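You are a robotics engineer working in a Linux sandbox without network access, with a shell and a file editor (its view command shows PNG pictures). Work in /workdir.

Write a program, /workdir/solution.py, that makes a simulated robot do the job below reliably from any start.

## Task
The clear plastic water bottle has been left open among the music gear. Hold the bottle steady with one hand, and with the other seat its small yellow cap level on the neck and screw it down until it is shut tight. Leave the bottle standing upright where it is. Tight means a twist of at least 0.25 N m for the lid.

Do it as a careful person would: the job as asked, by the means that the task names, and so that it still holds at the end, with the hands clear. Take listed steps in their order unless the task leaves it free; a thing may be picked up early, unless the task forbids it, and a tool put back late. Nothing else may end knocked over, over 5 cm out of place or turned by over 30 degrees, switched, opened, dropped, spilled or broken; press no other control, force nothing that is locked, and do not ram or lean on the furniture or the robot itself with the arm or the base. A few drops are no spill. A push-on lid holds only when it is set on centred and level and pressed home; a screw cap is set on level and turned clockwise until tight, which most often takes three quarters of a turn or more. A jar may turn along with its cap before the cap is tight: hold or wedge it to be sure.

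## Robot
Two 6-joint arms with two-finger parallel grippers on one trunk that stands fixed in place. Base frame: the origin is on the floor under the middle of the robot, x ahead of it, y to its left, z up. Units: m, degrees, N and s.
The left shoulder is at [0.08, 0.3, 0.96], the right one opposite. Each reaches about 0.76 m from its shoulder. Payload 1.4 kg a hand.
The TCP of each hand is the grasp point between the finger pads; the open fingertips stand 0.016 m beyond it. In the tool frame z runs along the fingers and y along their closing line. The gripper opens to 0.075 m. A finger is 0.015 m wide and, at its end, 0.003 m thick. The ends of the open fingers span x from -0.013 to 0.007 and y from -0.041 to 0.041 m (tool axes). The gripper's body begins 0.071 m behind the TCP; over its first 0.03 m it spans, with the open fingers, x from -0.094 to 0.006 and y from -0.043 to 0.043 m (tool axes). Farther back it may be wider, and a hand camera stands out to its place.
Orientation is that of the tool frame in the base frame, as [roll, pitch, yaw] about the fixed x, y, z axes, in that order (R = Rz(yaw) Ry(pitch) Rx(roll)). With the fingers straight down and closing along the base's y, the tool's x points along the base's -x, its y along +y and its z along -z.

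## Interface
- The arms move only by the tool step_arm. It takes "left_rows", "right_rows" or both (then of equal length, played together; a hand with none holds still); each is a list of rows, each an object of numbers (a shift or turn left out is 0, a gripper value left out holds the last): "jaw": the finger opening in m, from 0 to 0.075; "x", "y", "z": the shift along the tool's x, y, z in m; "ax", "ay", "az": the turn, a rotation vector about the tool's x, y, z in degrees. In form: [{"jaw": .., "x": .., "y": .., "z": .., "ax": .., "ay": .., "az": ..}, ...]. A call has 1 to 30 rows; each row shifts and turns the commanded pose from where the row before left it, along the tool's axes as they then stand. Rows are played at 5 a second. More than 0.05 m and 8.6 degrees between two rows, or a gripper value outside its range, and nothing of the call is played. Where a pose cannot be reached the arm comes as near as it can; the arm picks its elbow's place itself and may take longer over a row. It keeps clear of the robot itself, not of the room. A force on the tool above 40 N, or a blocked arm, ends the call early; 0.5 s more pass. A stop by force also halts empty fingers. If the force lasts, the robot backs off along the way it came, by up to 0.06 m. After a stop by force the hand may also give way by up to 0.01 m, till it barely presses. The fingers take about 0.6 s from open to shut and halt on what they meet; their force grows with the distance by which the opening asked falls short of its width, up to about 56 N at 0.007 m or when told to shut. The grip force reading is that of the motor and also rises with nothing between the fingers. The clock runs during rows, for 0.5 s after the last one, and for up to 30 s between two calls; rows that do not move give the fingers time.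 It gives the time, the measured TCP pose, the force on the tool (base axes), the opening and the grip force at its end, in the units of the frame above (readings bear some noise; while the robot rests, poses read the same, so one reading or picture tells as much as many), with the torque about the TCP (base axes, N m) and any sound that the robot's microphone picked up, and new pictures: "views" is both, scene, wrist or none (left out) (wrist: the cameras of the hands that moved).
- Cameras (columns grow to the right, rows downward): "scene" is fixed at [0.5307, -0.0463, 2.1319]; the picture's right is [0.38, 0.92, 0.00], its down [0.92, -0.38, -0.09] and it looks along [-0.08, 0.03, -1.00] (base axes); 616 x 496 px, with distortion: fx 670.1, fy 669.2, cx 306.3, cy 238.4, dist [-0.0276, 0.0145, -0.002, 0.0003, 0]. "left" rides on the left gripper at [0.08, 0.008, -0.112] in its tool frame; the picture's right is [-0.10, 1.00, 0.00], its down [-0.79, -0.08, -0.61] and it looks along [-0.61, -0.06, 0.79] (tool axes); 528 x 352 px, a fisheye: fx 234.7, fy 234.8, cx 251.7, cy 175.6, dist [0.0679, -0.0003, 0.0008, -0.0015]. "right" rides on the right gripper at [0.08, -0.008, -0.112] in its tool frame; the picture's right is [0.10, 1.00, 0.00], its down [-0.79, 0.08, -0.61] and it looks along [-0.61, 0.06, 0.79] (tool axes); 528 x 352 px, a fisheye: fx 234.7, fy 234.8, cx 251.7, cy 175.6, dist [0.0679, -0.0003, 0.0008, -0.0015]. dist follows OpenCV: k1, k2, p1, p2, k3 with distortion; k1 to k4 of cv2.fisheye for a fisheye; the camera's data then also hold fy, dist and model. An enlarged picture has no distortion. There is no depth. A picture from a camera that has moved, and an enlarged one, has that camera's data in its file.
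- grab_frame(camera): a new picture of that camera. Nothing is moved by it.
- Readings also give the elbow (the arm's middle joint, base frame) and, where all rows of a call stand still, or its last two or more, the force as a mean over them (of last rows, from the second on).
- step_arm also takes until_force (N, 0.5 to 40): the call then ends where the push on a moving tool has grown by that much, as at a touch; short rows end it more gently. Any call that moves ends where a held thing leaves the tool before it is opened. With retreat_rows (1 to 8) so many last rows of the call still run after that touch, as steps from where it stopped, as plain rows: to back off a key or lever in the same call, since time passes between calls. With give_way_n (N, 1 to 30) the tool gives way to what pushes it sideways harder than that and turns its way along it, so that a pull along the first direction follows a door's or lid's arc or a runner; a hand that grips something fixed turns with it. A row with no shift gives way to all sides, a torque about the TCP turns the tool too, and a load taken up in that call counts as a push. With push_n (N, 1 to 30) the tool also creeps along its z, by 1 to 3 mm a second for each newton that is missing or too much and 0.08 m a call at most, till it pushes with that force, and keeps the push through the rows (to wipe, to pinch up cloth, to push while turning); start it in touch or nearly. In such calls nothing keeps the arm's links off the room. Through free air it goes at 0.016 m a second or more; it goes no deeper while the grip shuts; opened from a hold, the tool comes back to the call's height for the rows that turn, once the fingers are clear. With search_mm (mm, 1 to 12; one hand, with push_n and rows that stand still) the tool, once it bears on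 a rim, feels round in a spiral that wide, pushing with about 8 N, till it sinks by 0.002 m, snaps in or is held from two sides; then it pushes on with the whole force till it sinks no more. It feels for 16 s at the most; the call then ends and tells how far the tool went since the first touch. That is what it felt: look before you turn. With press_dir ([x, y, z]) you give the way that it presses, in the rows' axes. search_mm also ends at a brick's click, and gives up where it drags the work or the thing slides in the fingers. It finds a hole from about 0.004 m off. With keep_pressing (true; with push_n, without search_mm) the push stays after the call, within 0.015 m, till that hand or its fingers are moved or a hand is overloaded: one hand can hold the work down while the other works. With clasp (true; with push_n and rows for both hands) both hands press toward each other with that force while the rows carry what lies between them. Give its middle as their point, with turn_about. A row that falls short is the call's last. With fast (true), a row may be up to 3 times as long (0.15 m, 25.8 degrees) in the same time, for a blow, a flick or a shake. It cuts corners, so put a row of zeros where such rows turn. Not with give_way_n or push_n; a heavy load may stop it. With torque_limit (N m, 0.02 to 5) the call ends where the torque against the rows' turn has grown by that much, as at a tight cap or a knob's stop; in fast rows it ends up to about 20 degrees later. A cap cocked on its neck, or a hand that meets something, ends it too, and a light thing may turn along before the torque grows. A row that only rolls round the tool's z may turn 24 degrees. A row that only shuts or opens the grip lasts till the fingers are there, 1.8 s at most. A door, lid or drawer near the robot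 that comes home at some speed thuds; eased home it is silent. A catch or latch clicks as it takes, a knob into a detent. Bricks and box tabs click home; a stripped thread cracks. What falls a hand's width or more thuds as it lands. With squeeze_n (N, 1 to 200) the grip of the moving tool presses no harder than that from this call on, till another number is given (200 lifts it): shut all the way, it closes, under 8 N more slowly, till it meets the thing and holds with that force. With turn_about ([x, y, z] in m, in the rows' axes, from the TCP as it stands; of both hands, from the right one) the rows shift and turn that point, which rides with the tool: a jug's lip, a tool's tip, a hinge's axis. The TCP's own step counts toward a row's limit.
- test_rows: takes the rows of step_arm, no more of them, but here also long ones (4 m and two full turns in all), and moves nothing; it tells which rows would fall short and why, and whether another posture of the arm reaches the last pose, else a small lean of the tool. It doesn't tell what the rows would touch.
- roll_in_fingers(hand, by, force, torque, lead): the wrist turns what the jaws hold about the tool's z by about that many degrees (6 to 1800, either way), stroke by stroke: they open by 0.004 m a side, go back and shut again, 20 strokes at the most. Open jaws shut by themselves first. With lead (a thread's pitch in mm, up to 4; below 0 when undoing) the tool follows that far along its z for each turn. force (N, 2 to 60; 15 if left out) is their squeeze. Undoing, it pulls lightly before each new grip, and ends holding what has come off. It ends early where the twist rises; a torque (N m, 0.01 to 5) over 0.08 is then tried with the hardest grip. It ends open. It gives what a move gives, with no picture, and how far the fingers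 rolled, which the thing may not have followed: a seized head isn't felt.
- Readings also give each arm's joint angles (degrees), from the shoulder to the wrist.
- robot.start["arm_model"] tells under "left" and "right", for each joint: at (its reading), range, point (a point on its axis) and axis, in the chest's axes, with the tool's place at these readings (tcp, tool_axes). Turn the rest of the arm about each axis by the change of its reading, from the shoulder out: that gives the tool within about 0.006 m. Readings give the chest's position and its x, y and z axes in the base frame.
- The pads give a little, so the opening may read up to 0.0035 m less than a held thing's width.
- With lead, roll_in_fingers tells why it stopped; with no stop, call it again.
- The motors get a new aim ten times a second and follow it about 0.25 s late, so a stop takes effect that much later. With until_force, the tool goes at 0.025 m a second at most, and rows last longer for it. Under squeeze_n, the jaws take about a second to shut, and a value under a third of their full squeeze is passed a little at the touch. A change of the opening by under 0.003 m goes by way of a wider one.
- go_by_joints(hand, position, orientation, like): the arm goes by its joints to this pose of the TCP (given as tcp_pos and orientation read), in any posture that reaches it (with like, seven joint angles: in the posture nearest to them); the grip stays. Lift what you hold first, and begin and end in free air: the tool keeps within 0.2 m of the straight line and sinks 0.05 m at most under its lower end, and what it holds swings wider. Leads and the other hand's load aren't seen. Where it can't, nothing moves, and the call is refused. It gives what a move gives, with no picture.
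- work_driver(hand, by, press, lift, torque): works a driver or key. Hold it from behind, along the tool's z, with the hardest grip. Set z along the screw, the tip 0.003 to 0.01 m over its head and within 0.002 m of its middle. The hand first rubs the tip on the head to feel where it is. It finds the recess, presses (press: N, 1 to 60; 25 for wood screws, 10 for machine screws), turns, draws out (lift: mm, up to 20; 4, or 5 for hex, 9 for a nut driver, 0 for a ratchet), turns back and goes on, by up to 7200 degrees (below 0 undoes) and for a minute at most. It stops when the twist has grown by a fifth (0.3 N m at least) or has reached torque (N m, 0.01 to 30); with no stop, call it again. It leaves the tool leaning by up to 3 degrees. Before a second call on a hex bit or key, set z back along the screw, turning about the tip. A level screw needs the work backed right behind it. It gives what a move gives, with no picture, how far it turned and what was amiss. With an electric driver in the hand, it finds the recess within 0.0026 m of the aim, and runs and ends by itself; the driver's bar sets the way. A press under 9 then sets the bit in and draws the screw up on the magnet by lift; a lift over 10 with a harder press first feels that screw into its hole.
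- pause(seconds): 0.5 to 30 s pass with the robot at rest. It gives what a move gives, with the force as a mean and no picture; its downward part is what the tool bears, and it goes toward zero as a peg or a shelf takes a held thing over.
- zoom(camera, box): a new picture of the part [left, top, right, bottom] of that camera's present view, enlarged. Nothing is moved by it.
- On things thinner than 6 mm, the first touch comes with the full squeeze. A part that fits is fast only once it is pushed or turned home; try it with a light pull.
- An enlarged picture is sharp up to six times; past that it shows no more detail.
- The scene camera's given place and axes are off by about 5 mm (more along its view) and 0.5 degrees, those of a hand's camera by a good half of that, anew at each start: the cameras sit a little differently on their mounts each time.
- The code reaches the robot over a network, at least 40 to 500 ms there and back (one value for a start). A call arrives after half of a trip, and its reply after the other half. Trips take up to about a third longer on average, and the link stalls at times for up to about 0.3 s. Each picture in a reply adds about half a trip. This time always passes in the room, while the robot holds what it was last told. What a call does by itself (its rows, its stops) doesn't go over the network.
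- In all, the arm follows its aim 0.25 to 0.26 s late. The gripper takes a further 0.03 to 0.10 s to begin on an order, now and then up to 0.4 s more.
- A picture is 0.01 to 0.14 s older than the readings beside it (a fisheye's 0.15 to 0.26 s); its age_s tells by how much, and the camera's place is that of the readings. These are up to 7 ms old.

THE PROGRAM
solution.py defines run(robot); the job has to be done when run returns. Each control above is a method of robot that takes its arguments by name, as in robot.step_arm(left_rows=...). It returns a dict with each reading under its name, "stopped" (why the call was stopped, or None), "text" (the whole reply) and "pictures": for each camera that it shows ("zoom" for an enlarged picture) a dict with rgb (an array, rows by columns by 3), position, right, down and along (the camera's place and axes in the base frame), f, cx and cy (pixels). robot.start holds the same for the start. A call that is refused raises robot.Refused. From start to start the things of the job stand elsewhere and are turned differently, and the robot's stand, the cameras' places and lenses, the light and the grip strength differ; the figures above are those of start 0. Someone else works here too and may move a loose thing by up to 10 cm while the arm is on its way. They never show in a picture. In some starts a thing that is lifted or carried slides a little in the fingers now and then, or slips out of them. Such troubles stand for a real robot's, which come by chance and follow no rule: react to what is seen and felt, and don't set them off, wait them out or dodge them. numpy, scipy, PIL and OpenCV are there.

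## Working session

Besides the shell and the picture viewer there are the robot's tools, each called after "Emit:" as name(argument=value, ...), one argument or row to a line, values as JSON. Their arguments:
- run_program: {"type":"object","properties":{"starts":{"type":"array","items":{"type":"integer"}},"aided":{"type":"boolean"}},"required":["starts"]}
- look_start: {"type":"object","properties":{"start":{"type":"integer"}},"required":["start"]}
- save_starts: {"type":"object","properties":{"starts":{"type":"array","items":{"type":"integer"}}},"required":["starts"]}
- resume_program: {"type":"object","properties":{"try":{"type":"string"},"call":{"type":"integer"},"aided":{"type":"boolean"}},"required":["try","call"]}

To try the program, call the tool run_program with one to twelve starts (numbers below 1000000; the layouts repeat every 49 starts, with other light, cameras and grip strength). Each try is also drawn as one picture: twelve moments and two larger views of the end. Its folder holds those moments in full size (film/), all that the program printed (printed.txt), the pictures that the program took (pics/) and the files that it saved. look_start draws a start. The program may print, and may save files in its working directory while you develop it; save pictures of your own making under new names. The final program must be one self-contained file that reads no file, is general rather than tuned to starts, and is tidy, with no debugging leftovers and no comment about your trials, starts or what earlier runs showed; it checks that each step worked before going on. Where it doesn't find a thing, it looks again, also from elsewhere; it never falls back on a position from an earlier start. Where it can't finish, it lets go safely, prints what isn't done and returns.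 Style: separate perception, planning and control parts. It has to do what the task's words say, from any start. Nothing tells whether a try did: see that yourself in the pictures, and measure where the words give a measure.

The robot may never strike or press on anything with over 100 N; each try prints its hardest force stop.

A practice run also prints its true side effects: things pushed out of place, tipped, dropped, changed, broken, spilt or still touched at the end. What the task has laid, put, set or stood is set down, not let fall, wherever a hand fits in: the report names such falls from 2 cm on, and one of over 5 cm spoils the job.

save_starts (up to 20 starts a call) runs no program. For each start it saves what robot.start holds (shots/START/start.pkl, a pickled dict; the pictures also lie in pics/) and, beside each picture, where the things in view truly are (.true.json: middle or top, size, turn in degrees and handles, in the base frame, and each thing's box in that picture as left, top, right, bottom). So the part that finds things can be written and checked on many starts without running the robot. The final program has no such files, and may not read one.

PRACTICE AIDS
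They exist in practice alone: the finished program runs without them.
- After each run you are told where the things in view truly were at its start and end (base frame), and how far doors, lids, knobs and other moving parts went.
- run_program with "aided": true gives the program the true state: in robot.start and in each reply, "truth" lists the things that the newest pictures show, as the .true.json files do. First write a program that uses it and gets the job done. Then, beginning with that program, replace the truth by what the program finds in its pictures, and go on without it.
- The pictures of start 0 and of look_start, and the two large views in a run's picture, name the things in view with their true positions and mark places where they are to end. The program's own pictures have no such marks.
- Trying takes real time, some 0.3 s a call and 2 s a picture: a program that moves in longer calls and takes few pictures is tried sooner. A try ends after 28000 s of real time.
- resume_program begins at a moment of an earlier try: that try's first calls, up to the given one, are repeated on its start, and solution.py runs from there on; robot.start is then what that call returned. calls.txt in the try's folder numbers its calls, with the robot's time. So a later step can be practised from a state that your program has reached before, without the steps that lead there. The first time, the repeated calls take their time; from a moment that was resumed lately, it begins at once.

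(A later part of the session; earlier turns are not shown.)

View /workdir/runs/052_start578965/film.png

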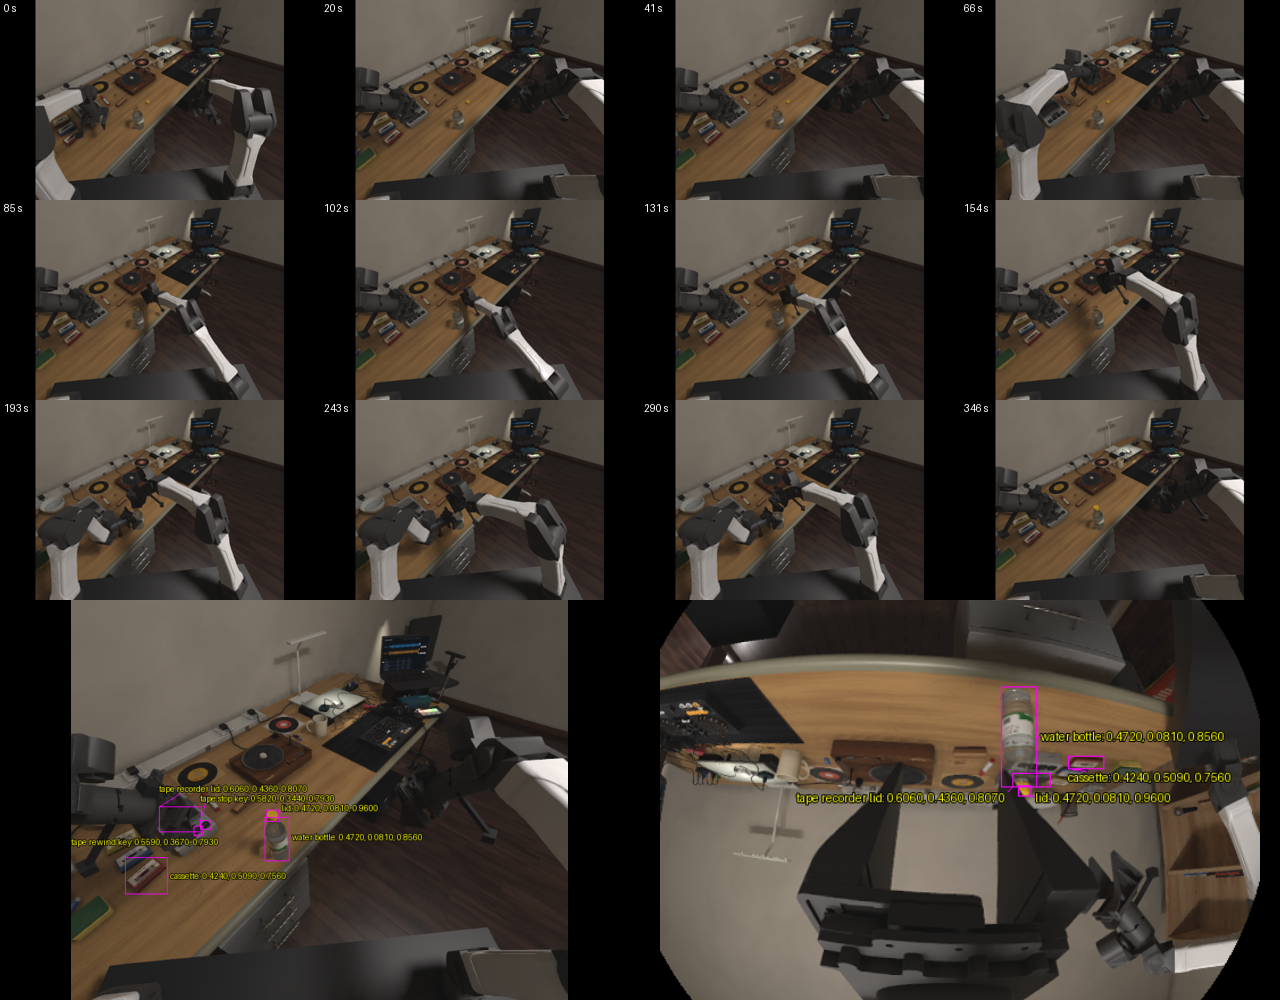

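Emit:
run_program(
  starts=[867242,412612,366569,934202,772976,661188,236822,631782,35257,71056,98587,810798],
)

```text
start 867242: the program ran to its end; ended at 258 s after 235 calls; force stops 0; side effects: none; picture: runs/053_start867242/film.png
truly, at the start (base frame, m): water bottle middle [0.497, -0.046, 0.856], turned -106.0 degrees; tape record key middle [0.443, 0.342, 0.793], slid to -0.0 (shut 0.0, open 0.002); tape play key middle [0.466, 0.319, 0.793], slid to -0.0 (shut 0.0, open 0.002); tape rewind key middle [0.489, 0.296, 0.793], slid to -0.0 (shut 0.0, open 0.002); tape stop key middle [0.511, 0.274, 0.793], slid to -0.0 (shut 0.0, open 0.002); tape recorder lid middle [0.535, 0.365, 0.807], turned to -0.0 degrees (shut 0.0, open 100.0); cassette middle [0.354, 0.438, 0.756], turned -37.0 degrees; tape recorder middle [0.552, 0.382, 0.778], turned -45.0 degrees; cassette middle [0.421, 0.506, 0.756], turned -46.0 degrees; marker pen middle [0.661, 0.301, 0.759], turned 40.0 degrees; velvet record brush middle [0.629, 0.163, 0.763], turned -35.0 degrees; cassette middle [0.488, 0.573, 0.756], turned -55.0 degrees; sponge middle [0.23, 0.541, 0.766]; lid middle [0.615, -0.049, 0.756], turned -45.0 degrees; rechargeable battery middle [0.269, 0.61, 0.757], turned -5.0 degrees; rechargeable battery middle [0.289, 0.656, 0.757], turned -35.0 degrees
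truly, at the end (base frame, m): water bottle middle [0.497, -0.046, 0.856], turned -104.0 degrees; lid middle [0.497, -0.046, 0.96], turned 63.0 degrees; tape record key middle [0.443, 0.342, 0.793], slid to -0.0 (shut 0.0, open 0.002); tape play key middle [0.466, 0.319, 0.793], slid to -0.0 (shut 0.0, open 0.002); tape rewind key middle [0.489, 0.296, 0.793], slid to -0.0 (shut 0.0, open 0.002); tape stop key middle [0.511, 0.274, 0.793], slid to -0.0 (shut 0.0, open 0.002); tape recorder lid middle [0.535, 0.365, 0.807], turned to -0.0 degrees (shut 0.0, open 100.0); cassette middle [0.354, 0.438, 0.756], turned -37.0 degrees; tape recorder middle [0.552, 0.382, 0.778], turned -45.0 degrees; cassette middle [0.421, 0.506, 0.756], turned -46.0 degrees; velvet record brush middle [0.629, 0.163, 0.763], turned -35.0 degrees; marker pen middle [0.661, 0.301, 0.759], turned 40.0 degrees; sponge middle [0.23, 0.541, 0.766]
truly, parts that move: tape record key slides from 0 (shut) to 2 (open) mm: -0 at the start, -0 to -0 on the way, -0 at the end; tape play key slides from 0 (shut) to 2 (open) mm: -0 at the start, -0 to -0 on the way, -0 at the end; tape rewind key slides from 0 (shut) to 2 (open) mm: -0 at the start, -0 to -0 on the way, -0 at the end; tape stop key slides from 0 (shut) to 2 (open) mm: -0 at the start, -0 to -0 on the way, -0 at the end; tape recorder lid turns from 0 (shut) to 100 (open) degrees: -0 at the start, -0 to -0 on the way, -0 at the end; record player start key slides from 0 (shut) to 2 (open) mm: -0 at the start, -0 to -0 on the way, -0 at the end; record player volume knob turns from -140 (shut) to 140 (open) degrees: -140 at the start, -140 to -140 on the way, -140 at the end; platter turns from 0 (shut) to 360 (open) degrees: -0 at the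 start, -0 to -0 on the way, -0 at the end
The cap is screwed on tight.
The bottle stands free.

start 412612: the program ran to its end; ended at 275 s after 190 calls; force stops 0; side effects: none; picture: runs/053_start412612/film.png
truly, at the start (base frame, m): water bottle middle [0.59, 0.129, 0.856], turned 48.0 degrees; tape record key middle [0.514, 0.412, 0.793], slid to -0.0 (shut 0.0, open 0.002); tape play key middle [0.537, 0.39, 0.793], slid to -0.0 (shut 0.0, open 0.002); tape rewind key middle [0.559, 0.367, 0.793], slid to -0.0 (shut 0.0, open 0.002); tape stop key middle [0.582, 0.344, 0.793], slid to -0.0 (shut 0.0, open 0.002); cassette middle [0.424, 0.509, 0.756], turned -37.0 degrees; tape recorder lid middle [0.606, 0.436, 0.807], turned to -0.0 degrees (shut 0.0, open 100.0); tape recorder middle [0.622, 0.453, 0.778], turned -45.0 degrees; cassette middle [0.491, 0.576, 0.756], turned -46.0 degrees; velvet record brush middle [0.7, 0.233, 0.763], turned -35.0 degrees; sponge middle [0.301, 0.612, 0.766]; marker pen middle [0.732, 0.371, 0.759], turned 40.0 degrees; top desk drawers desk drawer middle [0.495, 0.255, 0.504], slid to 0.0 (shut 0.0, open 0.385); cassette middle [0.559, 0.643, 0.756], turned -55.0 degrees; rechargeable battery middle [0.34, 0.681, 0.757], turned -5.0 degrees; lid middle [0.686, 0.021, 0.756], turned -45.0 degrees
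truly, at the end (base frame, m): water bottle middle [0.591, 0.128, 0.856], turned 45.0 degrees; lid middle [0.591, 0.128, 0.96], turned 37.0 degrees; tape record key middle [0.514, 0.412, 0.793], slid to -0.0 (shut 0.0, open 0.002); tape play key middle [0.537, 0.39, 0.793], slid to -0.0 (shut 0.0, open 0.002); tape rewind key middle [0.559, 0.367, 0.793], slid to -0.0 (shut 0.0, open 0.002); tape stop key middle [0.582, 0.344, 0.793], slid to -0.0 (shut 0.0, open 0.002); tape recorder lid middle [0.606, 0.436, 0.807], turned to -0.0 degrees (shut 0.0, open 100.0); cassette middle [0.424, 0.509, 0.756], turned -37.0 degrees; tape recorder middle [0.622, 0.453, 0.778], turned -45.0 degrees
truly, parts that move: tape record key slides from 0 (shut) to 2 (open) mm: -0 at the start, -0 to -0 on the way, -0 at the end; tape play key slides from 0 (shut) to 2 (open) mm: -0 at the start, -0 to -0 on the way, -0 at the end; tape rewind key slides from 0 (shut) to 2 (open) mm: -0 at the start, -0 to -0 on the way, -0 at the end; tape stop key slides from 0 (shut) to 2 (open) mm: -0 at the start, -0 to -0 on the way, -0 at the end; tape recorder lid turns from 0 (shut) to 100 (open) degrees: -0 at the start, -0 to -0 on the way, -0 at the end; top desk drawers desk drawer slides from 0 (shut) to 385 (open) mm: 0 at the start, 0 to 0 on the way, 0 at the end; speed switch slides from 0 (shut) to 30 (open) mm: 0 at the start, 0 to 0 on the way, 0 at the end; record player start key slides from 0 (shut) to 2 (open) mm: -0 at the start, -0 to -0 on the way, -0 at the end
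The cap is screwed on tight.
The bottle stands free.

start 366569: the program ran to its end; ended at 210 s after 172 calls; force stops 0; side effects: none; picture: runs/053_start366569/film.png
truly, at the start (base frame, m): water bottle middle [0.535, -0.001, 0.856], turned 54.0 degrees; tape record key middle [0.443, 0.342, 0.793], slid to -0.0 (shut 0.0, open 0.002); tape play key middle [0.466, 0.319, 0.793], slid to -0.0 (shut 0.0, open 0.002); tape rewind key middle [0.489, 0.296, 0.793], slid to -0.0 (shut 0.0, open 0.002); tape stop key middle [0.511, 0.274, 0.793], slid to -0.0 (shut 0.0, open 0.002); tape recorder lid middle [0.535, 0.365, 0.807], turned to -0.0 degrees (shut 0.0, open 100.0); cassette middle [0.354, 0.438, 0.756], turned -37.0 degrees; tape recorder middle [0.552, 0.382, 0.778], turned -45.0 degrees; cassette middle [0.421, 0.506, 0.756], turned -46.0 degrees; marker pen middle [0.661, 0.301, 0.759], turned 40.0 degrees; velvet record brush middle [0.629, 0.163, 0.763], turned -35.0 degrees; cassette middle [0.488, 0.573, 0.756], turned -55.0 degrees; sponge middle [0.23, 0.541, 0.766]; rechargeable battery middle [0.269, 0.61, 0.757], turned -5.0 degrees; lid middle [0.615, -0.049, 0.756], turned -45.0 degrees; rechargeable battery middle [0.289, 0.656, 0.757], turned -35.0 degrees
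truly, at the end (base frame, m): water bottle middle [0.535, -0.001, 0.856], turned 52.0 degrees; tape record key middle [0.443, 0.342, 0.793], slid to -0.0 (shut 0.0, open 0.002); tape play key middle [0.466, 0.319, 0.793], slid to -0.0 (shut 0.0, open 0.002); tape rewind key middle [0.489, 0.296, 0.793], slid to -0.0 (shut 0.0, open 0.002); tape stop key middle [0.511, 0.274, 0.793], slid to -0.0 (shut 0.0, open 0.002); lid middle [0.535, -0.001, 0.96], turned 46.0 degrees; tape recorder lid middle [0.535, 0.365, 0.807], turned to -0.0 degrees (shut 0.0, open 100.0); cassette middle [0.354, 0.438, 0.756], turned -37.0 degrees; tape recorder middle [0.552, 0.382, 0.778], turned -45.0 degrees; cassette middle [0.421, 0.506, 0.756], turned -46.0 degrees; velvet record brush middle [0.629, 0.163, 0.763], turned -35.0 degrees; marker pen middle [0.661, 0.301, 0.759], turned 40.0 degrees; sponge middle [0.23, 0.541, 0.766]
truly, parts that move: tape record key slides from 0 (shut) to 2 (open) mm: -0 at the start, -0 to -0 on the way, -0 at the end; tape play key slides from 0 (shut) to 2 (open) mm: -0 at the start, -0 to -0 on the way, -0 at the end; tape rewind key slides from 0 (shut) to 2 (open) mm: -0 at the start, -0 to -0 on the way, -0 at the end; tape stop key slides from 0 (shut) to 2 (open) mm: -0 at the start, -0 to -0 on the way, -0 at the end; tape recorder lid turns from 0 (shut) to 100 (open) degrees: -0 at the start, -0 to -0 on the way, -0 at the end; speed switch slides from 0 (shut) to 30 (open) mm: 0 at the start, 0 to 0 on the way, 0 at the end; record player start key slides from 0 (shut) to 2 (open) mm: -0 at the start, -0 to -0 on the way, -0 at the end; record player volume knob turns from -140 (shut) to 140 (open) degrees: -140 at the start, -140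 to -140 on the way, -140 at the end
The cap is screwed on tight.
The bottle stands free.

start 934202: the program ran to its end; ended at 621 s after 437 calls; force stops 0; side effects: none; picture: runs/053_start934202/film.png
truly, at the start (base frame, m): water bottle middle [0.467, 0.074, 0.856], turned 159.0 degrees; tape record key middle [0.514, 0.412, 0.793], slid to -0.0 (shut 0.0, open 0.002); tape play key middle [0.537, 0.39, 0.793], slid to -0.0 (shut 0.0, open 0.002); tape rewind key middle [0.559, 0.367, 0.793], slid to -0.0 (shut 0.0, open 0.002); tape stop key middle [0.582, 0.344, 0.793], slid to -0.0 (shut 0.0, open 0.002); cassette middle [0.424, 0.509, 0.756], turned -37.0 degrees; tape recorder lid middle [0.606, 0.436, 0.807], turned to -0.0 degrees (shut 0.0, open 100.0); tape recorder middle [0.622, 0.453, 0.778], turned -45.0 degrees; cassette middle [0.491, 0.576, 0.756], turned -46.0 degrees; velvet record brush middle [0.7, 0.233, 0.763], turned -35.0 degrees; sponge middle [0.301, 0.612, 0.766]; marker pen middle [0.732, 0.371, 0.759], turned 40.0 degrees; top desk drawers desk drawer middle [0.495, 0.255, 0.504], slid to 0.0 (shut 0.0, open 0.385); cassette middle [0.559, 0.643, 0.756], turned -55.0 degrees; rechargeable battery middle [0.34, 0.681, 0.757], turned -5.0 degrees; lid middle [0.686, 0.021, 0.756], turned -45.0 degrees
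truly, at the end (base frame, m): water bottle middle [0.471, 0.074, 0.856], turned 158.0 degrees; lid middle [0.471, 0.074, 0.96], turned 79.0 degrees; tape record key middle [0.514, 0.412, 0.793], slid to -0.0 (shut 0.0, open 0.002); tape play key middle [0.537, 0.39, 0.793], slid to -0.0 (shut 0.0, open 0.002); tape rewind key middle [0.559, 0.367, 0.793], slid to -0.0 (shut 0.0, open 0.002); tape stop key middle [0.582, 0.344, 0.793], slid to -0.0 (shut 0.0, open 0.002); tape recorder lid middle [0.606, 0.436, 0.807], turned to -0.0 degrees (shut 0.0, open 100.0); cassette middle [0.424, 0.509, 0.756], turned -37.0 degrees; tape recorder middle [0.622, 0.453, 0.778], turned -45.0 degrees
truly, parts that move: tape record key slides from 0 (shut) to 2 (open) mm: -0 at the start, -0 to -0 on the way, -0 at the end; tape play key slides from 0 (shut) to 2 (open) mm: -0 at the start, -0 to -0 on the way, -0 at the end; tape rewind key slides from 0 (shut) to 2 (open) mm: -0 at the start, -0 to -0 on the way, -0 at the end; tape stop key slides from 0 (shut) to 2 (open) mm: -0 at the start, -0 to -0 on the way, -0 at the end; tape recorder lid turns from 0 (shut) to 100 (open) degrees: -0 at the start, -0 to -0 on the way, -0 at the end; top desk drawers desk drawer slides from 0 (shut) to 385 (open) mm: 0 at the start, 0 to 0 on the way, 0 at the end; speed switch slides from 0 (shut) to 30 (open) mm: 0 at the start, 0 to 0 on the way, 0 at the end; platter turns from 0 (shut) to 360 (open) degrees: -0 at the start, -0 to -0 on the way, -0 at the end
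Setback: the cap lies too far for this pinch of the right hand.
Setback: the cap does not take the thread.
The cap is screwed on tight.
The bottle stands free.

start 772976: the program ran to its end; ended at 223 s after 179 calls; force stops 0; side effects: none; picture: runs/053_start772976/film.png
truly, at the start (base frame, m): water bottle middle [0.486, 0.093, 0.856], turned 111.0 degrees; tape record key middle [0.479, 0.377, 0.793], slid to -0.0 (shut 0.0, open 0.002); tape play key middle [0.501, 0.354, 0.793], slid to -0.0 (shut 0.0, open 0.002); tape rewind key middle [0.524, 0.332, 0.793], slid to -0.0 (shut 0.0, open 0.002); tape stop key middle [0.547, 0.309, 0.793], slid to -0.0 (shut 0.0, open 0.002); tape recorder lid middle [0.57, 0.401, 0.807], turned to -0.0 degrees (shut 0.0, open 100.0); cassette middle [0.389, 0.474, 0.756], turned -37.0 degrees; tape recorder middle [0.587, 0.417, 0.778], turned -45.0 degrees; cassette middle [0.456, 0.541, 0.756], turned -46.0 degrees; velvet record brush middle [0.665, 0.198, 0.763], turned -35.0 degrees; sponge middle [0.265, 0.576, 0.766]; marker pen middle [0.696, 0.336, 0.759], turned 40.0 degrees; cassette middle [0.523, 0.608, 0.756], turned -55.0 degrees; rechargeable battery middle [0.304, 0.645, 0.757], turned -5.0 degrees; top desk drawers desk drawer middle [0.46, 0.22, 0.504], slid to 0.0 (shut 0.0, open 0.385); lid middle [0.651, -0.014, 0.756], turned -45.0 degrees
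truly, at the end (base frame, m): water bottle middle [0.487, 0.092, 0.856], turned 108.0 degrees; lid middle [0.487, 0.092, 0.96], turned 95.0 degrees; tape record key middle [0.479, 0.377, 0.793], slid to -0.0 (shut 0.0, open 0.002); tape play key middle [0.501, 0.354, 0.793], slid to -0.0 (shut 0.0, open 0.002); tape rewind key middle [0.524, 0.332, 0.793], slid to -0.0 (shut 0.0, open 0.002); tape stop key middle [0.547, 0.309, 0.793], slid to -0.0 (shut 0.0, open 0.002); tape recorder lid middle [0.57, 0.401, 0.807], turned to -0.0 degrees (shut 0.0, open 100.0); cassette middle [0.389, 0.474, 0.756], turned -37.0 degrees; tape recorder middle [0.587, 0.417, 0.778], turned -45.0 degrees; velvet record brush middle [0.665, 0.198, 0.763], turned -35.0 degrees; cassette middle [0.456, 0.541, 0.756], turned -46.0 degrees
truly, parts that move: tape record key slides from 0 (shut) to 2 (open) mm: -0 at the start, -0 to -0 on the way, -0 at the end; tape play key slides from 0 (shut) to 2 (open) mm: -0 at the start, -0 to -0 on the way, -0 at the end; tape rewind key slides from 0 (shut) to 2 (open) mm: -0 at the start, -0 to -0 on the way, -0 at the end; tape stop key slides from 0 (shut) to 2 (open) mm: -0 at the start, -0 to -0 on the way, -0 at the end; tape recorder lid turns from 0 (shut) to 100 (open) degrees: -0 at the start, -0 to -0 on the way, -0 at the end; top desk drawers desk drawer slides from 0 (shut) to 385 (open) mm: 0 at the start, 0 to 0 on the way, 0 at the end; speed switch slides from 0 (shut) to 30 (open) mm: 0 at the start, 0 to 0 on the way, 0 at the end; record player start key slides from 0 (shut) to 2 (open) mm: -0 at the start, -0 to -0 on the way, -0 at the end
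The cap is screwed on tight.
The bottle stands free.

start 661188: the program ran to its end; ended at 279 s after 190 calls; force stops 0; side effects: none; picture: runs/053_start661188/film.png
truly, at the start (base frame, m): water bottle middle [0.506, 0.113, 0.856], turned 91.0 degrees; tape record key middle [0.479, 0.377, 0.793], slid to -0.0 (shut 0.0, open 0.002); tape play key middle [0.501, 0.354, 0.793], slid to -0.0 (shut 0.0, open 0.002); tape rewind key middle [0.524, 0.332, 0.793], slid to -0.0 (shut 0.0, open 0.002); tape stop key middle [0.547, 0.309, 0.793], slid to -0.0 (shut 0.0, open 0.002); tape recorder lid middle [0.57, 0.401, 0.807], turned to -0.0 degrees (shut 0.0, open 100.0); cassette middle [0.389, 0.474, 0.756], turned -37.0 degrees; tape recorder middle [0.587, 0.417, 0.778], turned -45.0 degrees; cassette middle [0.456, 0.541, 0.756], turned -46.0 degrees; velvet record brush middle [0.665, 0.198, 0.763], turned -35.0 degrees; marker pen middle [0.696, 0.336, 0.759], turned 40.0 degrees; sponge middle [0.265, 0.576, 0.766]; cassette middle [0.523, 0.608, 0.756], turned -55.0 degrees; rechargeable battery middle [0.304, 0.645, 0.757], turned -5.0 degrees; top desk drawers desk drawer middle [0.46, 0.22, 0.504], slid to 0.0 (shut 0.0, open 0.385); lid middle [0.651, -0.014, 0.756], turned -45.0 degrees
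truly, at the end (base frame, m): water bottle middle [0.506, 0.114, 0.856], turned 85.0 degrees; lid middle [0.506, 0.114, 0.96], turned 88.0 degrees; tape record key middle [0.479, 0.377, 0.793], slid to -0.0 (shut 0.0, open 0.002); tape play key middle [0.501, 0.354, 0.793], slid to -0.0 (shut 0.0, open 0.002); tape rewind key middle [0.524, 0.332, 0.793], slid to -0.0 (shut 0.0, open 0.002); tape stop key middle [0.547, 0.309, 0.793], slid to -0.0 (shut 0.0, open 0.002); tape recorder lid middle [0.57, 0.401, 0.807], turned to -0.0 degrees (shut 0.0, open 100.0); cassette middle [0.389, 0.474, 0.756], turned -37.0 degrees; tape recorder middle [0.587, 0.417, 0.778], turned -45.0 degrees; velvet record brush middle [0.665, 0.198, 0.763], turned -35.0 degrees; cassette middle [0.456, 0.541, 0.756], turned -46.0 degrees
truly, parts that move: tape record key slides from 0 (shut) to 2 (open) mm: -0 at the start, -0 to -0 on the way, -0 at the end; tape play key slides from 0 (shut) to 2 (open) mm: -0 at the start, -0 to -0 on the way, -0 at the end; tape rewind key slides from 0 (shut) to 2 (open) mm: -0 at the start, -0 to -0 on the way, -0 at the end; tape stop key slides from 0 (shut) to 2 (open) mm: -0 at the start, -0 to -0 on the way, -0 at the end; tape recorder lid turns from 0 (shut) to 100 (open) degrees: -0 at the start, -0 to -0 on the way, -0 at the end; top desk drawers desk drawer slides from 0 (shut) to 385 (open) mm: 0 at the start, 0 to 0 on the way, 0 at the end; speed switch slides from 0 (shut) to 30 (open) mm: 0 at the start, 0 to 0 on the way, 0 at the end; record player start key slides from 0 (shut) to 2 (open) mm: -0 at the start, -0 to -0 on the way, -0 at the end
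The cap is screwed on tight.
The bottle stands free.

start 236822: the program ran to its end; ended at 235 s after 194 calls; force stops 0; side effects: none; picture: runs/053_start236822/film.png
truly, at the start (base frame, m): water bottle middle [0.589, 0.135, 0.856], turned -74.0 degrees; tape play key middle [0.501, 0.425, 0.793], slid to -0.0 (shut 0.0, open 0.002); tape rewind key middle [0.524, 0.402, 0.793], slid to -0.0 (shut 0.0, open 0.002); tape record key middle [0.479, 0.448, 0.793], slid to -0.0 (shut 0.0, open 0.002); tape stop key middle [0.547, 0.38, 0.793], slid to -0.0 (shut 0.0, open 0.002); tape recorder lid middle [0.57, 0.471, 0.807], turned to -0.0 degrees (shut 0.0, open 100.0); cassette middle [0.389, 0.544, 0.756], turned -37.0 degrees; tape recorder middle [0.587, 0.488, 0.778], turned -45.0 degrees; velvet record brush middle [0.665, 0.269, 0.763], turned -35.0 degrees; cassette middle [0.456, 0.612, 0.756], turned -46.0 degrees; marker pen middle [0.696, 0.407, 0.759], turned 40.0 degrees; lid middle [0.651, 0.057, 0.756], turned -45.0 degrees; top desk drawers desk drawer middle [0.46, 0.29, 0.504], slid to 0.0 (shut 0.0, open 0.385); sponge middle [0.265, 0.647, 0.766]; cassette middle [0.523, 0.679, 0.756], turned -55.0 degrees; rechargeable battery middle [0.304, 0.716, 0.757], turned -5.0 degrees
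truly, at the end (base frame, m): water bottle middle [0.591, 0.134, 0.856], turned -75.0 degrees; lid middle [0.591, 0.134, 0.96], turned 9.0 degrees; tape play key middle [0.501, 0.425, 0.793], slid to -0.0 (shut 0.0, open 0.002); tape record key middle [0.479, 0.448, 0.793], slid to -0.0 (shut 0.0, open 0.002); tape recorder lid middle [0.57, 0.471, 0.807], turned to -0.0 degrees (shut 0.0, open 100.0); cassette middle [0.389, 0.544, 0.756], turned -37.0 degrees; velvet record brush middle [0.665, 0.269, 0.763], turned -35.0 degrees; tape recorder middle [0.587, 0.488, 0.778], turned -45.0 degrees
truly, parts that move: tape play key slides from 0 (shut) to 2 (open) mm: -0 at the start, -0 to -0 on the way, -0 at the end; tape rewind key slides from 0 (shut) to 2 (open) mm: -0 at the start, -0 to -0 on the way, -0 at the end; tape record key slides from 0 (shut) to 2 (open) mm: -0 at the start, -0 to -0 on the way, -0 at the end; tape stop key slides from 0 (shut) to 2 (open) mm: -0 at the start, -0 to -0 on the way, -0 at the end; tape recorder lid turns from 0 (shut) to 100 (open) degrees: -0 at the start, -0 to -0 on the way, -0 at the end; top desk drawers desk drawer slides from 0 (shut) to 385 (open) mm: 0 at the start, 0 to 0 on the way, 0 at the end; platter turns from 0 (shut) to 360 (open) degrees: -0 at the start, -0 to -0 on the way, -0 at the end; record player volume knob turns from -140 (shut) to 140 (open) degrees: -140 at the start, -140 to -140 on the way, -140 at the end
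The cap is screwed on tight.
The bottle stands free.

start 631782: the program ran to its end; ended at 378 s after 238 calls; force stops 0; side effects: none; picture: runs/053_start631782/film.png
truly, at the start (base frame, m): water bottle middle [0.532, -0.01, 0.856], turned -52.0 degrees; tape record key middle [0.479, 0.306, 0.793], slid to -0.0 (shut 0.0, open 0.002); tape play key middle [0.501, 0.284, 0.793], slid to -0.0 (shut 0.0, open 0.002); tape rewind key middle [0.524, 0.261, 0.793], slid to -0.0 (shut 0.0, open 0.002); cassette middle [0.389, 0.403, 0.756], turned -37.0 degrees; tape stop key middle [0.547, 0.238, 0.793], slid to -0.0 (shut 0.0, open 0.002); tape recorder lid middle [0.57, 0.33, 0.807], turned to -0.0 degrees (shut 0.0, open 100.0); cassette middle [0.456, 0.47, 0.756], turned -46.0 degrees; tape recorder middle [0.587, 0.346, 0.778], turned -45.0 degrees; sponge middle [0.265, 0.506, 0.766]; cassette middle [0.523, 0.537, 0.756], turned -55.0 degrees; rechargeable battery middle [0.304, 0.575, 0.757], turned -5.0 degrees; marker pen middle [0.696, 0.265, 0.759], turned 40.0 degrees; velvet record brush middle [0.665, 0.127, 0.763], turned -35.0 degrees; rechargeable battery middle [0.324, 0.621, 0.757], turned -35.0 degrees; lid middle [0.651, -0.085, 0.756], turned -45.0 degrees
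truly, at the end (base frame, m): water bottle middle [0.532, -0.01, 0.856], turned -53.0 degrees; lid middle [0.532, -0.01, 0.96], turned 105.0 degrees; tape record key middle [0.479, 0.306, 0.793], slid to -0.0 (shut 0.0, open 0.002); tape play key middle [0.501, 0.284, 0.793], slid to -0.0 (shut 0.0, open 0.002); tape rewind key middle [0.524, 0.261, 0.793], slid to -0.0 (shut 0.0, open 0.002); tape stop key middle [0.547, 0.238, 0.793], slid to -0.0 (shut 0.0, open 0.002); tape recorder lid middle [0.57, 0.33, 0.807], turned to -0.0 degrees (shut 0.0, open 100.0); cassette middle [0.389, 0.403, 0.756], turned -37.0 degrees; tape recorder middle [0.587, 0.346, 0.778], turned -45.0 degrees; cassette middle [0.456, 0.47, 0.756], turned -46.0 degrees; sponge middle [0.265, 0.506, 0.766]
truly, parts that move: tape record key slides from 0 (shut) to 2 (open) mm: -0 at the start, -0 to -0 on the way, -0 at the end; tape play key slides from 0 (shut) to 2 (open) mm: -0 at the start, -0 to -0 on the way, -0 at the end; tape rewind key slides from 0 (shut) to 2 (open) mm: -0 at the start, -0 to -0 on the way, -0 at the end; tape stop key slides from 0 (shut) to 2 (open) mm: -0 at the start, -0 to -0 on the way, -0 at the end; tape recorder lid turns from 0 (shut) to 100 (open) degrees: -0 at the start, -0 to -0 on the way, -0 at the end; speed switch slides from 0 (shut) to 30 (open) mm: 0 at the start, 0 to 0 on the way, 0 at the end; record player start key slides from 0 (shut) to 2 (open) mm: -0 at the start, -0 to -0 on the way, -0 at the end; platter turns from 0 (shut) to 360 (open) degrees: -0 at the start, -0 to -0 on the way, -0 at the end
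The cap is screwed on tight.
The bottle stands free.

start 35257: the program ran to its end; ended at 281 s after 234 calls; force stops 0; side effects: none; picture: runs/053_start35257/film.png
truly, at the start (base frame, m): water bottle middle [0.548, -0.04, 0.856], turned 53.0 degrees; tape record key middle [0.514, 0.412, 0.793], slid to -0.0 (shut 0.0, open 0.002); tape play key middle [0.537, 0.39, 0.793], slid to -0.0 (shut 0.0, open 0.002); tape rewind key middle [0.559, 0.367, 0.793], slid to -0.0 (shut 0.0, open 0.002); tape stop key middle [0.582, 0.344, 0.793], slid to -0.0 (shut 0.0, open 0.002); cassette middle [0.424, 0.509, 0.756], turned -37.0 degrees; tape recorder lid middle [0.606, 0.436, 0.807], turned to -0.0 degrees (shut 0.0, open 100.0); tape recorder middle [0.622, 0.453, 0.778], turned -45.0 degrees; cassette middle [0.491, 0.576, 0.756], turned -46.0 degrees; velvet record brush middle [0.7, 0.233, 0.763], turned -35.0 degrees; sponge middle [0.301, 0.612, 0.766]; marker pen middle [0.732, 0.371, 0.759], turned 40.0 degrees; top desk drawers desk drawer middle [0.495, 0.255, 0.504], slid to 0.0 (shut 0.0, open 0.385); cassette middle [0.559, 0.643, 0.756], turned -55.0 degrees; rechargeable battery middle [0.34, 0.681, 0.757], turned -5.0 degrees; lid middle [0.686, 0.021, 0.756], turned -45.0 degrees
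truly, at the end (base frame, m): water bottle middle [0.549, -0.039, 0.856], turned 52.0 degrees; lid middle [0.549, -0.039, 0.96], turned 50.0 degrees; tape record key middle [0.514, 0.412, 0.793], slid to -0.0 (shut 0.0, open 0.002); tape play key middle [0.537, 0.39, 0.793], slid to -0.0 (shut 0.0, open 0.002); tape rewind key middle [0.559, 0.367, 0.793], slid to -0.0 (shut 0.0, open 0.002); tape stop key middle [0.582, 0.344, 0.793], slid to -0.0 (shut 0.0, open 0.002); tape recorder lid middle [0.606, 0.436, 0.807], turned to -0.0 degrees (shut 0.0, open 100.0); cassette middle [0.424, 0.509, 0.756], turned -37.0 degrees
truly, parts that move: tape record key slides from 0 (shut) to 2 (open) mm: -0 at the start, -0 to -0 on the way, -0 at the end; tape play key slides from 0 (shut) to 2 (open) mm: -0 at the start, -0 to -0 on the way, -0 at the end; tape rewind key slides from 0 (shut) to 2 (open) mm: -0 at the start, -0 to -0 on the way, -0 at the end; tape stop key slides from 0 (shut) to 2 (open) mm: -0 at the start, -0 to -0 on the way, -0 at the end; tape recorder lid turns from 0 (shut) to 100 (open) degrees: -0 at the start, -0 to -0 on the way, -0 at the end; top desk drawers desk drawer slides from 0 (shut) to 385 (open) mm: 0 at the start, 0 to 0 on the way, 0 at the end; platter turns from 0 (shut) to 360 (open) degrees: -0 at the start, -0 to -0 on the way, -0 at the end; record player start key slides from 0 (shut) to 2 (open) mm: -0 at the start, -0 to -0 on the way, -0 at the end
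The cap is screwed on tight.
The bottle stands free.

start 71056: the program ran to its end; ended at 274 s after 191 calls; force stops 0; side effects: none; picture: runs/053_start71056/film.png
truly, at the start (base frame, m): water bottle middle [0.532, 0.054, 0.856], turned -156.0 degrees; tape record key middle [0.514, 0.412, 0.793], slid to -0.0 (shut 0.0, open 0.002); tape rewind key middle [0.559, 0.367, 0.793], slid to -0.0 (shut 0.0, open 0.002); tape stop key middle [0.582, 0.344, 0.793], slid to -0.0 (shut 0.0, open 0.002); cassette middle [0.424, 0.509, 0.756], turned -37.0 degrees; tape recorder lid middle [0.606, 0.436, 0.807], turned to -0.0 degrees (shut 0.0, open 100.0); tape recorder middle [0.622, 0.453, 0.778], turned -45.0 degrees; cassette middle [0.491, 0.576, 0.756], turned -46.0 degrees; velvet record brush middle [0.7, 0.233, 0.763], turned -35.0 degrees; sponge middle [0.301, 0.612, 0.766]; marker pen middle [0.732, 0.371, 0.759], turned 40.0 degrees; top desk drawers desk drawer middle [0.495, 0.255, 0.504], slid to 0.0 (shut 0.0, open 0.385); cassette middle [0.559, 0.643, 0.756], turned -55.0 degrees; rechargeable battery middle [0.34, 0.681, 0.757], turned -5.0 degrees; lid middle [0.686, 0.021, 0.756], turned -45.0 degrees
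truly, at the end (base frame, m): water bottle middle [0.534, 0.051, 0.856], turned -159.0 degrees; lid middle [0.534, 0.051, 0.96], turned 83.0 degrees; tape record key middle [0.514, 0.412, 0.793], slid to -0.0 (shut 0.0, open 0.002); tape play key middle [0.537, 0.39, 0.793], slid to -0.0 (shut 0.0, open 0.002); tape rewind key middle [0.559, 0.367, 0.793], slid to -0.0 (shut 0.0, open 0.002); tape stop key middle [0.582, 0.344, 0.793], slid to -0.0 (shut 0.0, open 0.002); tape recorder lid middle [0.606, 0.436, 0.807], turned to -0.0 degrees (shut 0.0, open 100.0); cassette middle [0.424, 0.509, 0.756], turned -37.0 degrees; tape recorder middle [0.622, 0.453, 0.778], turned -45.0 degrees
truly, parts that move: tape record key slides from 0 (shut) to 2 (open) mm: -0 at the start, -0 to -0 on the way, -0 at the end; tape rewind key slides from 0 (shut) to 2 (open) mm: -0 at the start, -0 to -0 on the way, -0 at the end; tape stop key slides from 0 (shut) to 2 (open) mm: -0 at the start, -0 to -0 on the way, -0 at the end; tape recorder lid turns from 0 (shut) to 100 (open) degrees: -0 at the start, -0 to -0 on the way, -0 at the end; top desk drawers desk drawer slides from 0 (shut) to 385 (open) mm: 0 at the start, 0 to 0 on the way, 0 at the end; tape play key slides from 0 (shut) to 2 (open) mm: -0 at the start, -0 to -0 on the way, -0 at the end; platter turns from 0 (shut) to 360 (open) degrees: -0 at the start, -0 to -0 on the way, -0 at the end; speed switch slides from 0 (shut) to 30 (open) mm: 0 at the start, 0 to 0 on the way, 0 at the end
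The cap is screwed on tight.
The bottle stands free.

start 98587: the program ran to its end; ended at 288 s after 196 calls; force stops 0; side effects: none; picture: runs/053_start98587/film.png
truly, at the start (base frame, m): water bottle middle [0.563, 0.037, 0.856], turned 128.0 degrees; tape record key middle [0.514, 0.342, 0.793], slid to -0.0 (shut 0.0, open 0.002); tape play key middle [0.537, 0.319, 0.793], slid to -0.0 (shut 0.0, open 0.002); tape rewind key middle [0.559, 0.296, 0.793], slid to -0.0 (shut 0.0, open 0.002); cassette middle [0.424, 0.438, 0.756], turned -37.0 degrees; tape stop key middle [0.582, 0.274, 0.793], slid to -0.0 (shut 0.0, open 0.002); tape recorder lid middle [0.606, 0.365, 0.807], turned to -0.0 degrees (shut 0.0, open 100.0); cassette middle [0.491, 0.506, 0.756], turned -46.0 degrees; tape recorder middle [0.622, 0.382, 0.778], turned -45.0 degrees; sponge middle [0.301, 0.541, 0.766]; rechargeable battery middle [0.34, 0.61, 0.757], turned -5.0 degrees; cassette middle [0.559, 0.573, 0.756], turned -55.0 degrees; velvet record brush middle [0.7, 0.163, 0.763], turned -35.0 degrees; marker pen middle [0.732, 0.301, 0.759], turned 40.0 degrees; rechargeable battery middle [0.36, 0.656, 0.757], turned -35.0 degrees; lid middle [0.686, -0.049, 0.756], turned -45.0 degrees
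truly, at the end (base frame, m): water bottle middle [0.562, 0.042, 0.856], turned 118.0 degrees; lid middle [0.562, 0.042, 0.96], turned 62.0 degrees; tape record key middle [0.514, 0.342, 0.793], slid to -0.0 (shut 0.0, open 0.002); tape play key middle [0.537, 0.319, 0.793], slid to -0.0 (shut 0.0, open 0.002); tape rewind key middle [0.559, 0.296, 0.793], slid to -0.0 (shut 0.0, open 0.002); tape stop key middle [0.582, 0.274, 0.793], slid to -0.0 (shut 0.0, open 0.002); cassette middle [0.424, 0.438, 0.756], turned -37.0 degrees; tape recorder lid middle [0.606, 0.365, 0.807], turned to -0.0 degrees (shut 0.0, open 100.0); tape recorder middle [0.622, 0.382, 0.778], turned -45.0 degrees; sponge middle [0.301, 0.541, 0.766]; cassette middle [0.491, 0.506, 0.756], turned -46.0 degrees
truly, parts that move: tape record key slides from 0 (shut) to 2 (open) mm: -0 at the start, -0 to -0 on the way, -0 at the end; tape play key slides from 0 (shut) to 2 (open) mm: -0 at the start, -0 to -0 on the way, -0 at the end; tape rewind key slides from 0 (shut) to 2 (open) mm: -0 at the start, -0 to -0 on the way, -0 at the end; tape stop key slides from 0 (shut) to 2 (open) mm: -0 at the start, -0 to -0 on the way, -0 at the end; tape recorder lid turns from 0 (shut) to 100 (open) degrees: -0 at the start, -0 to -0 on the way, -0 at the end; speed switch slides from 0 (shut) to 30 (open) mm: 0 at the start, 0 to 0 on the way, 0 at the end; record player start key slides from 0 (shut) to 2 (open) mm: -0 at the start, -0 to -0 on the way, -0 at the end; platter turns from 0 (shut) to 360 (open) degrees: -0 at the start, -0 to -0 on the way, -0 at the end
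The cap is screwed on tight.
The bottle stands free.

start 810798: the program ran to its end; ended at 213 s after 172 calls; force stops 0; side effects: none; picture: runs/053_start810798/film.png
truly, at the start (base frame, m): water bottle middle [0.459, -0.004, 0.856], turned 136.0 degrees; tape record key middle [0.479, 0.306, 0.793], slid to -0.0 (shut 0.0, open 0.002); tape play key middle [0.501, 0.284, 0.793], slid to -0.0 (shut 0.0, open 0.002); tape rewind key middle [0.524, 0.261, 0.793], slid to -0.0 (shut 0.0, open 0.002); cassette middle [0.389, 0.403, 0.756], turned -37.0 degrees; tape stop key middle [0.547, 0.238, 0.793], slid to -0.0 (shut 0.0, open 0.002); tape recorder lid middle [0.57, 0.33, 0.807], turned to -0.0 degrees (shut 0.0, open 100.0); cassette middle [0.456, 0.47, 0.756], turned -46.0 degrees; tape recorder middle [0.587, 0.346, 0.778], turned -45.0 degrees; sponge middle [0.265, 0.506, 0.766]; cassette middle [0.523, 0.537, 0.756], turned -55.0 degrees; rechargeable battery middle [0.304, 0.575, 0.757], turned -5.0 degrees; marker pen middle [0.696, 0.265, 0.759], turned 40.0 degrees; velvet record brush middle [0.665, 0.127, 0.763], turned -35.0 degrees; rechargeable battery middle [0.324, 0.621, 0.757], turned -35.0 degrees; lid middle [0.651, -0.085, 0.756], turned -45.0 degrees
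truly, at the end (base frame, m): water bottle middle [0.459, -0.005, 0.856], turned 133.0 degrees; lid middle [0.459, -0.005, 0.96], turned 93.0 degrees; tape record key middle [0.479, 0.306, 0.793], slid to -0.0 (shut 0.0, open 0.002); tape play key middle [0.501, 0.284, 0.793], slid to -0.0 (shut 0.0, open 0.002); tape rewind key middle [0.524, 0.261, 0.793], slid to -0.0 (shut 0.0, open 0.002); tape stop key middle [0.547, 0.238, 0.793], slid to -0.0 (shut 0.0, open 0.002); tape recorder lid middle [0.57, 0.33, 0.807], turned to -0.0 degrees (shut 0.0, open 100.0); cassette middle [0.389, 0.403, 0.756], turned -37.0 degrees; tape recorder middle [0.587, 0.346, 0.778], turned -45.0 degrees; cassette middle [0.456, 0.47, 0.756], turned -46.0 degrees; sponge middle [0.265, 0.506, 0.766]
truly, parts that move: tape record key slides from 0 (shut) to 2 (open) mm: -0 at the start, -0 to -0 on the way, -0 at the end; tape play key slides from 0 (shut) to 2 (open) mm: -0 at the start, -0 to -0 on the way, -0 at the end; tape rewind key slides from 0 (shut) to 2 (open) mm: -0 at the start, -0 to -0 on the way, -0 at the end; tape stop key slides from 0 (shut) to 2 (open) mm: -0 at the start, -0 to -0 on the way, -0 at the end; tape recorder lid turns from 0 (shut) to 100 (open) degrees: -0 at the start, -0 to -0 on the way, -0 at the end; speed switch slides from 0 (shut) to 30 (open) mm: 0 at the start, 0 to 0 on the way, 0 at the end; record player start key slides from 0 (shut) to 2 (open) mm: -0 at the start, -0 to -0 on the way, -0 at the end; platter turns from 0 (shut) to 360 (open) degrees: -0 at the start, -0 to -0 on the way, -0 at the end
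The cap is screwed on tight.
The bottle stands free.
```

```bash
cd /workdir && cat runs/053_start934202/printed.txt | tail; sed -n 1,3p runs/053_start934202/calls.txt | cut -c1-200; wc -l runs/053_start934202/calls.txt; ls runs/053_start934202 runs/053_start934202/film | head -40
```

```text
Setback: the cap lies too far for this pinch of the right hand.
Setback: the cap does not take the thread.
The cap is screwed on tight.
The bottle stands free.
1 0.9 s go_by_joints
2 2.6 s step_arm
3 5.5 s step_arm
437 runs/053_start934202/calls.txt
runs/053_start934202:
calls.txt
film
film.png
pics
printed.txt
solution.py

runs/053_start934202/film:
00_0s.png
01_22s.png
02_58s.png
03_82s.png
04_117s.png
05_148s.png
06_210s.png
07_260s.png
08_354s.png
09_441s.png
10_584s.png
11_621s.png
```

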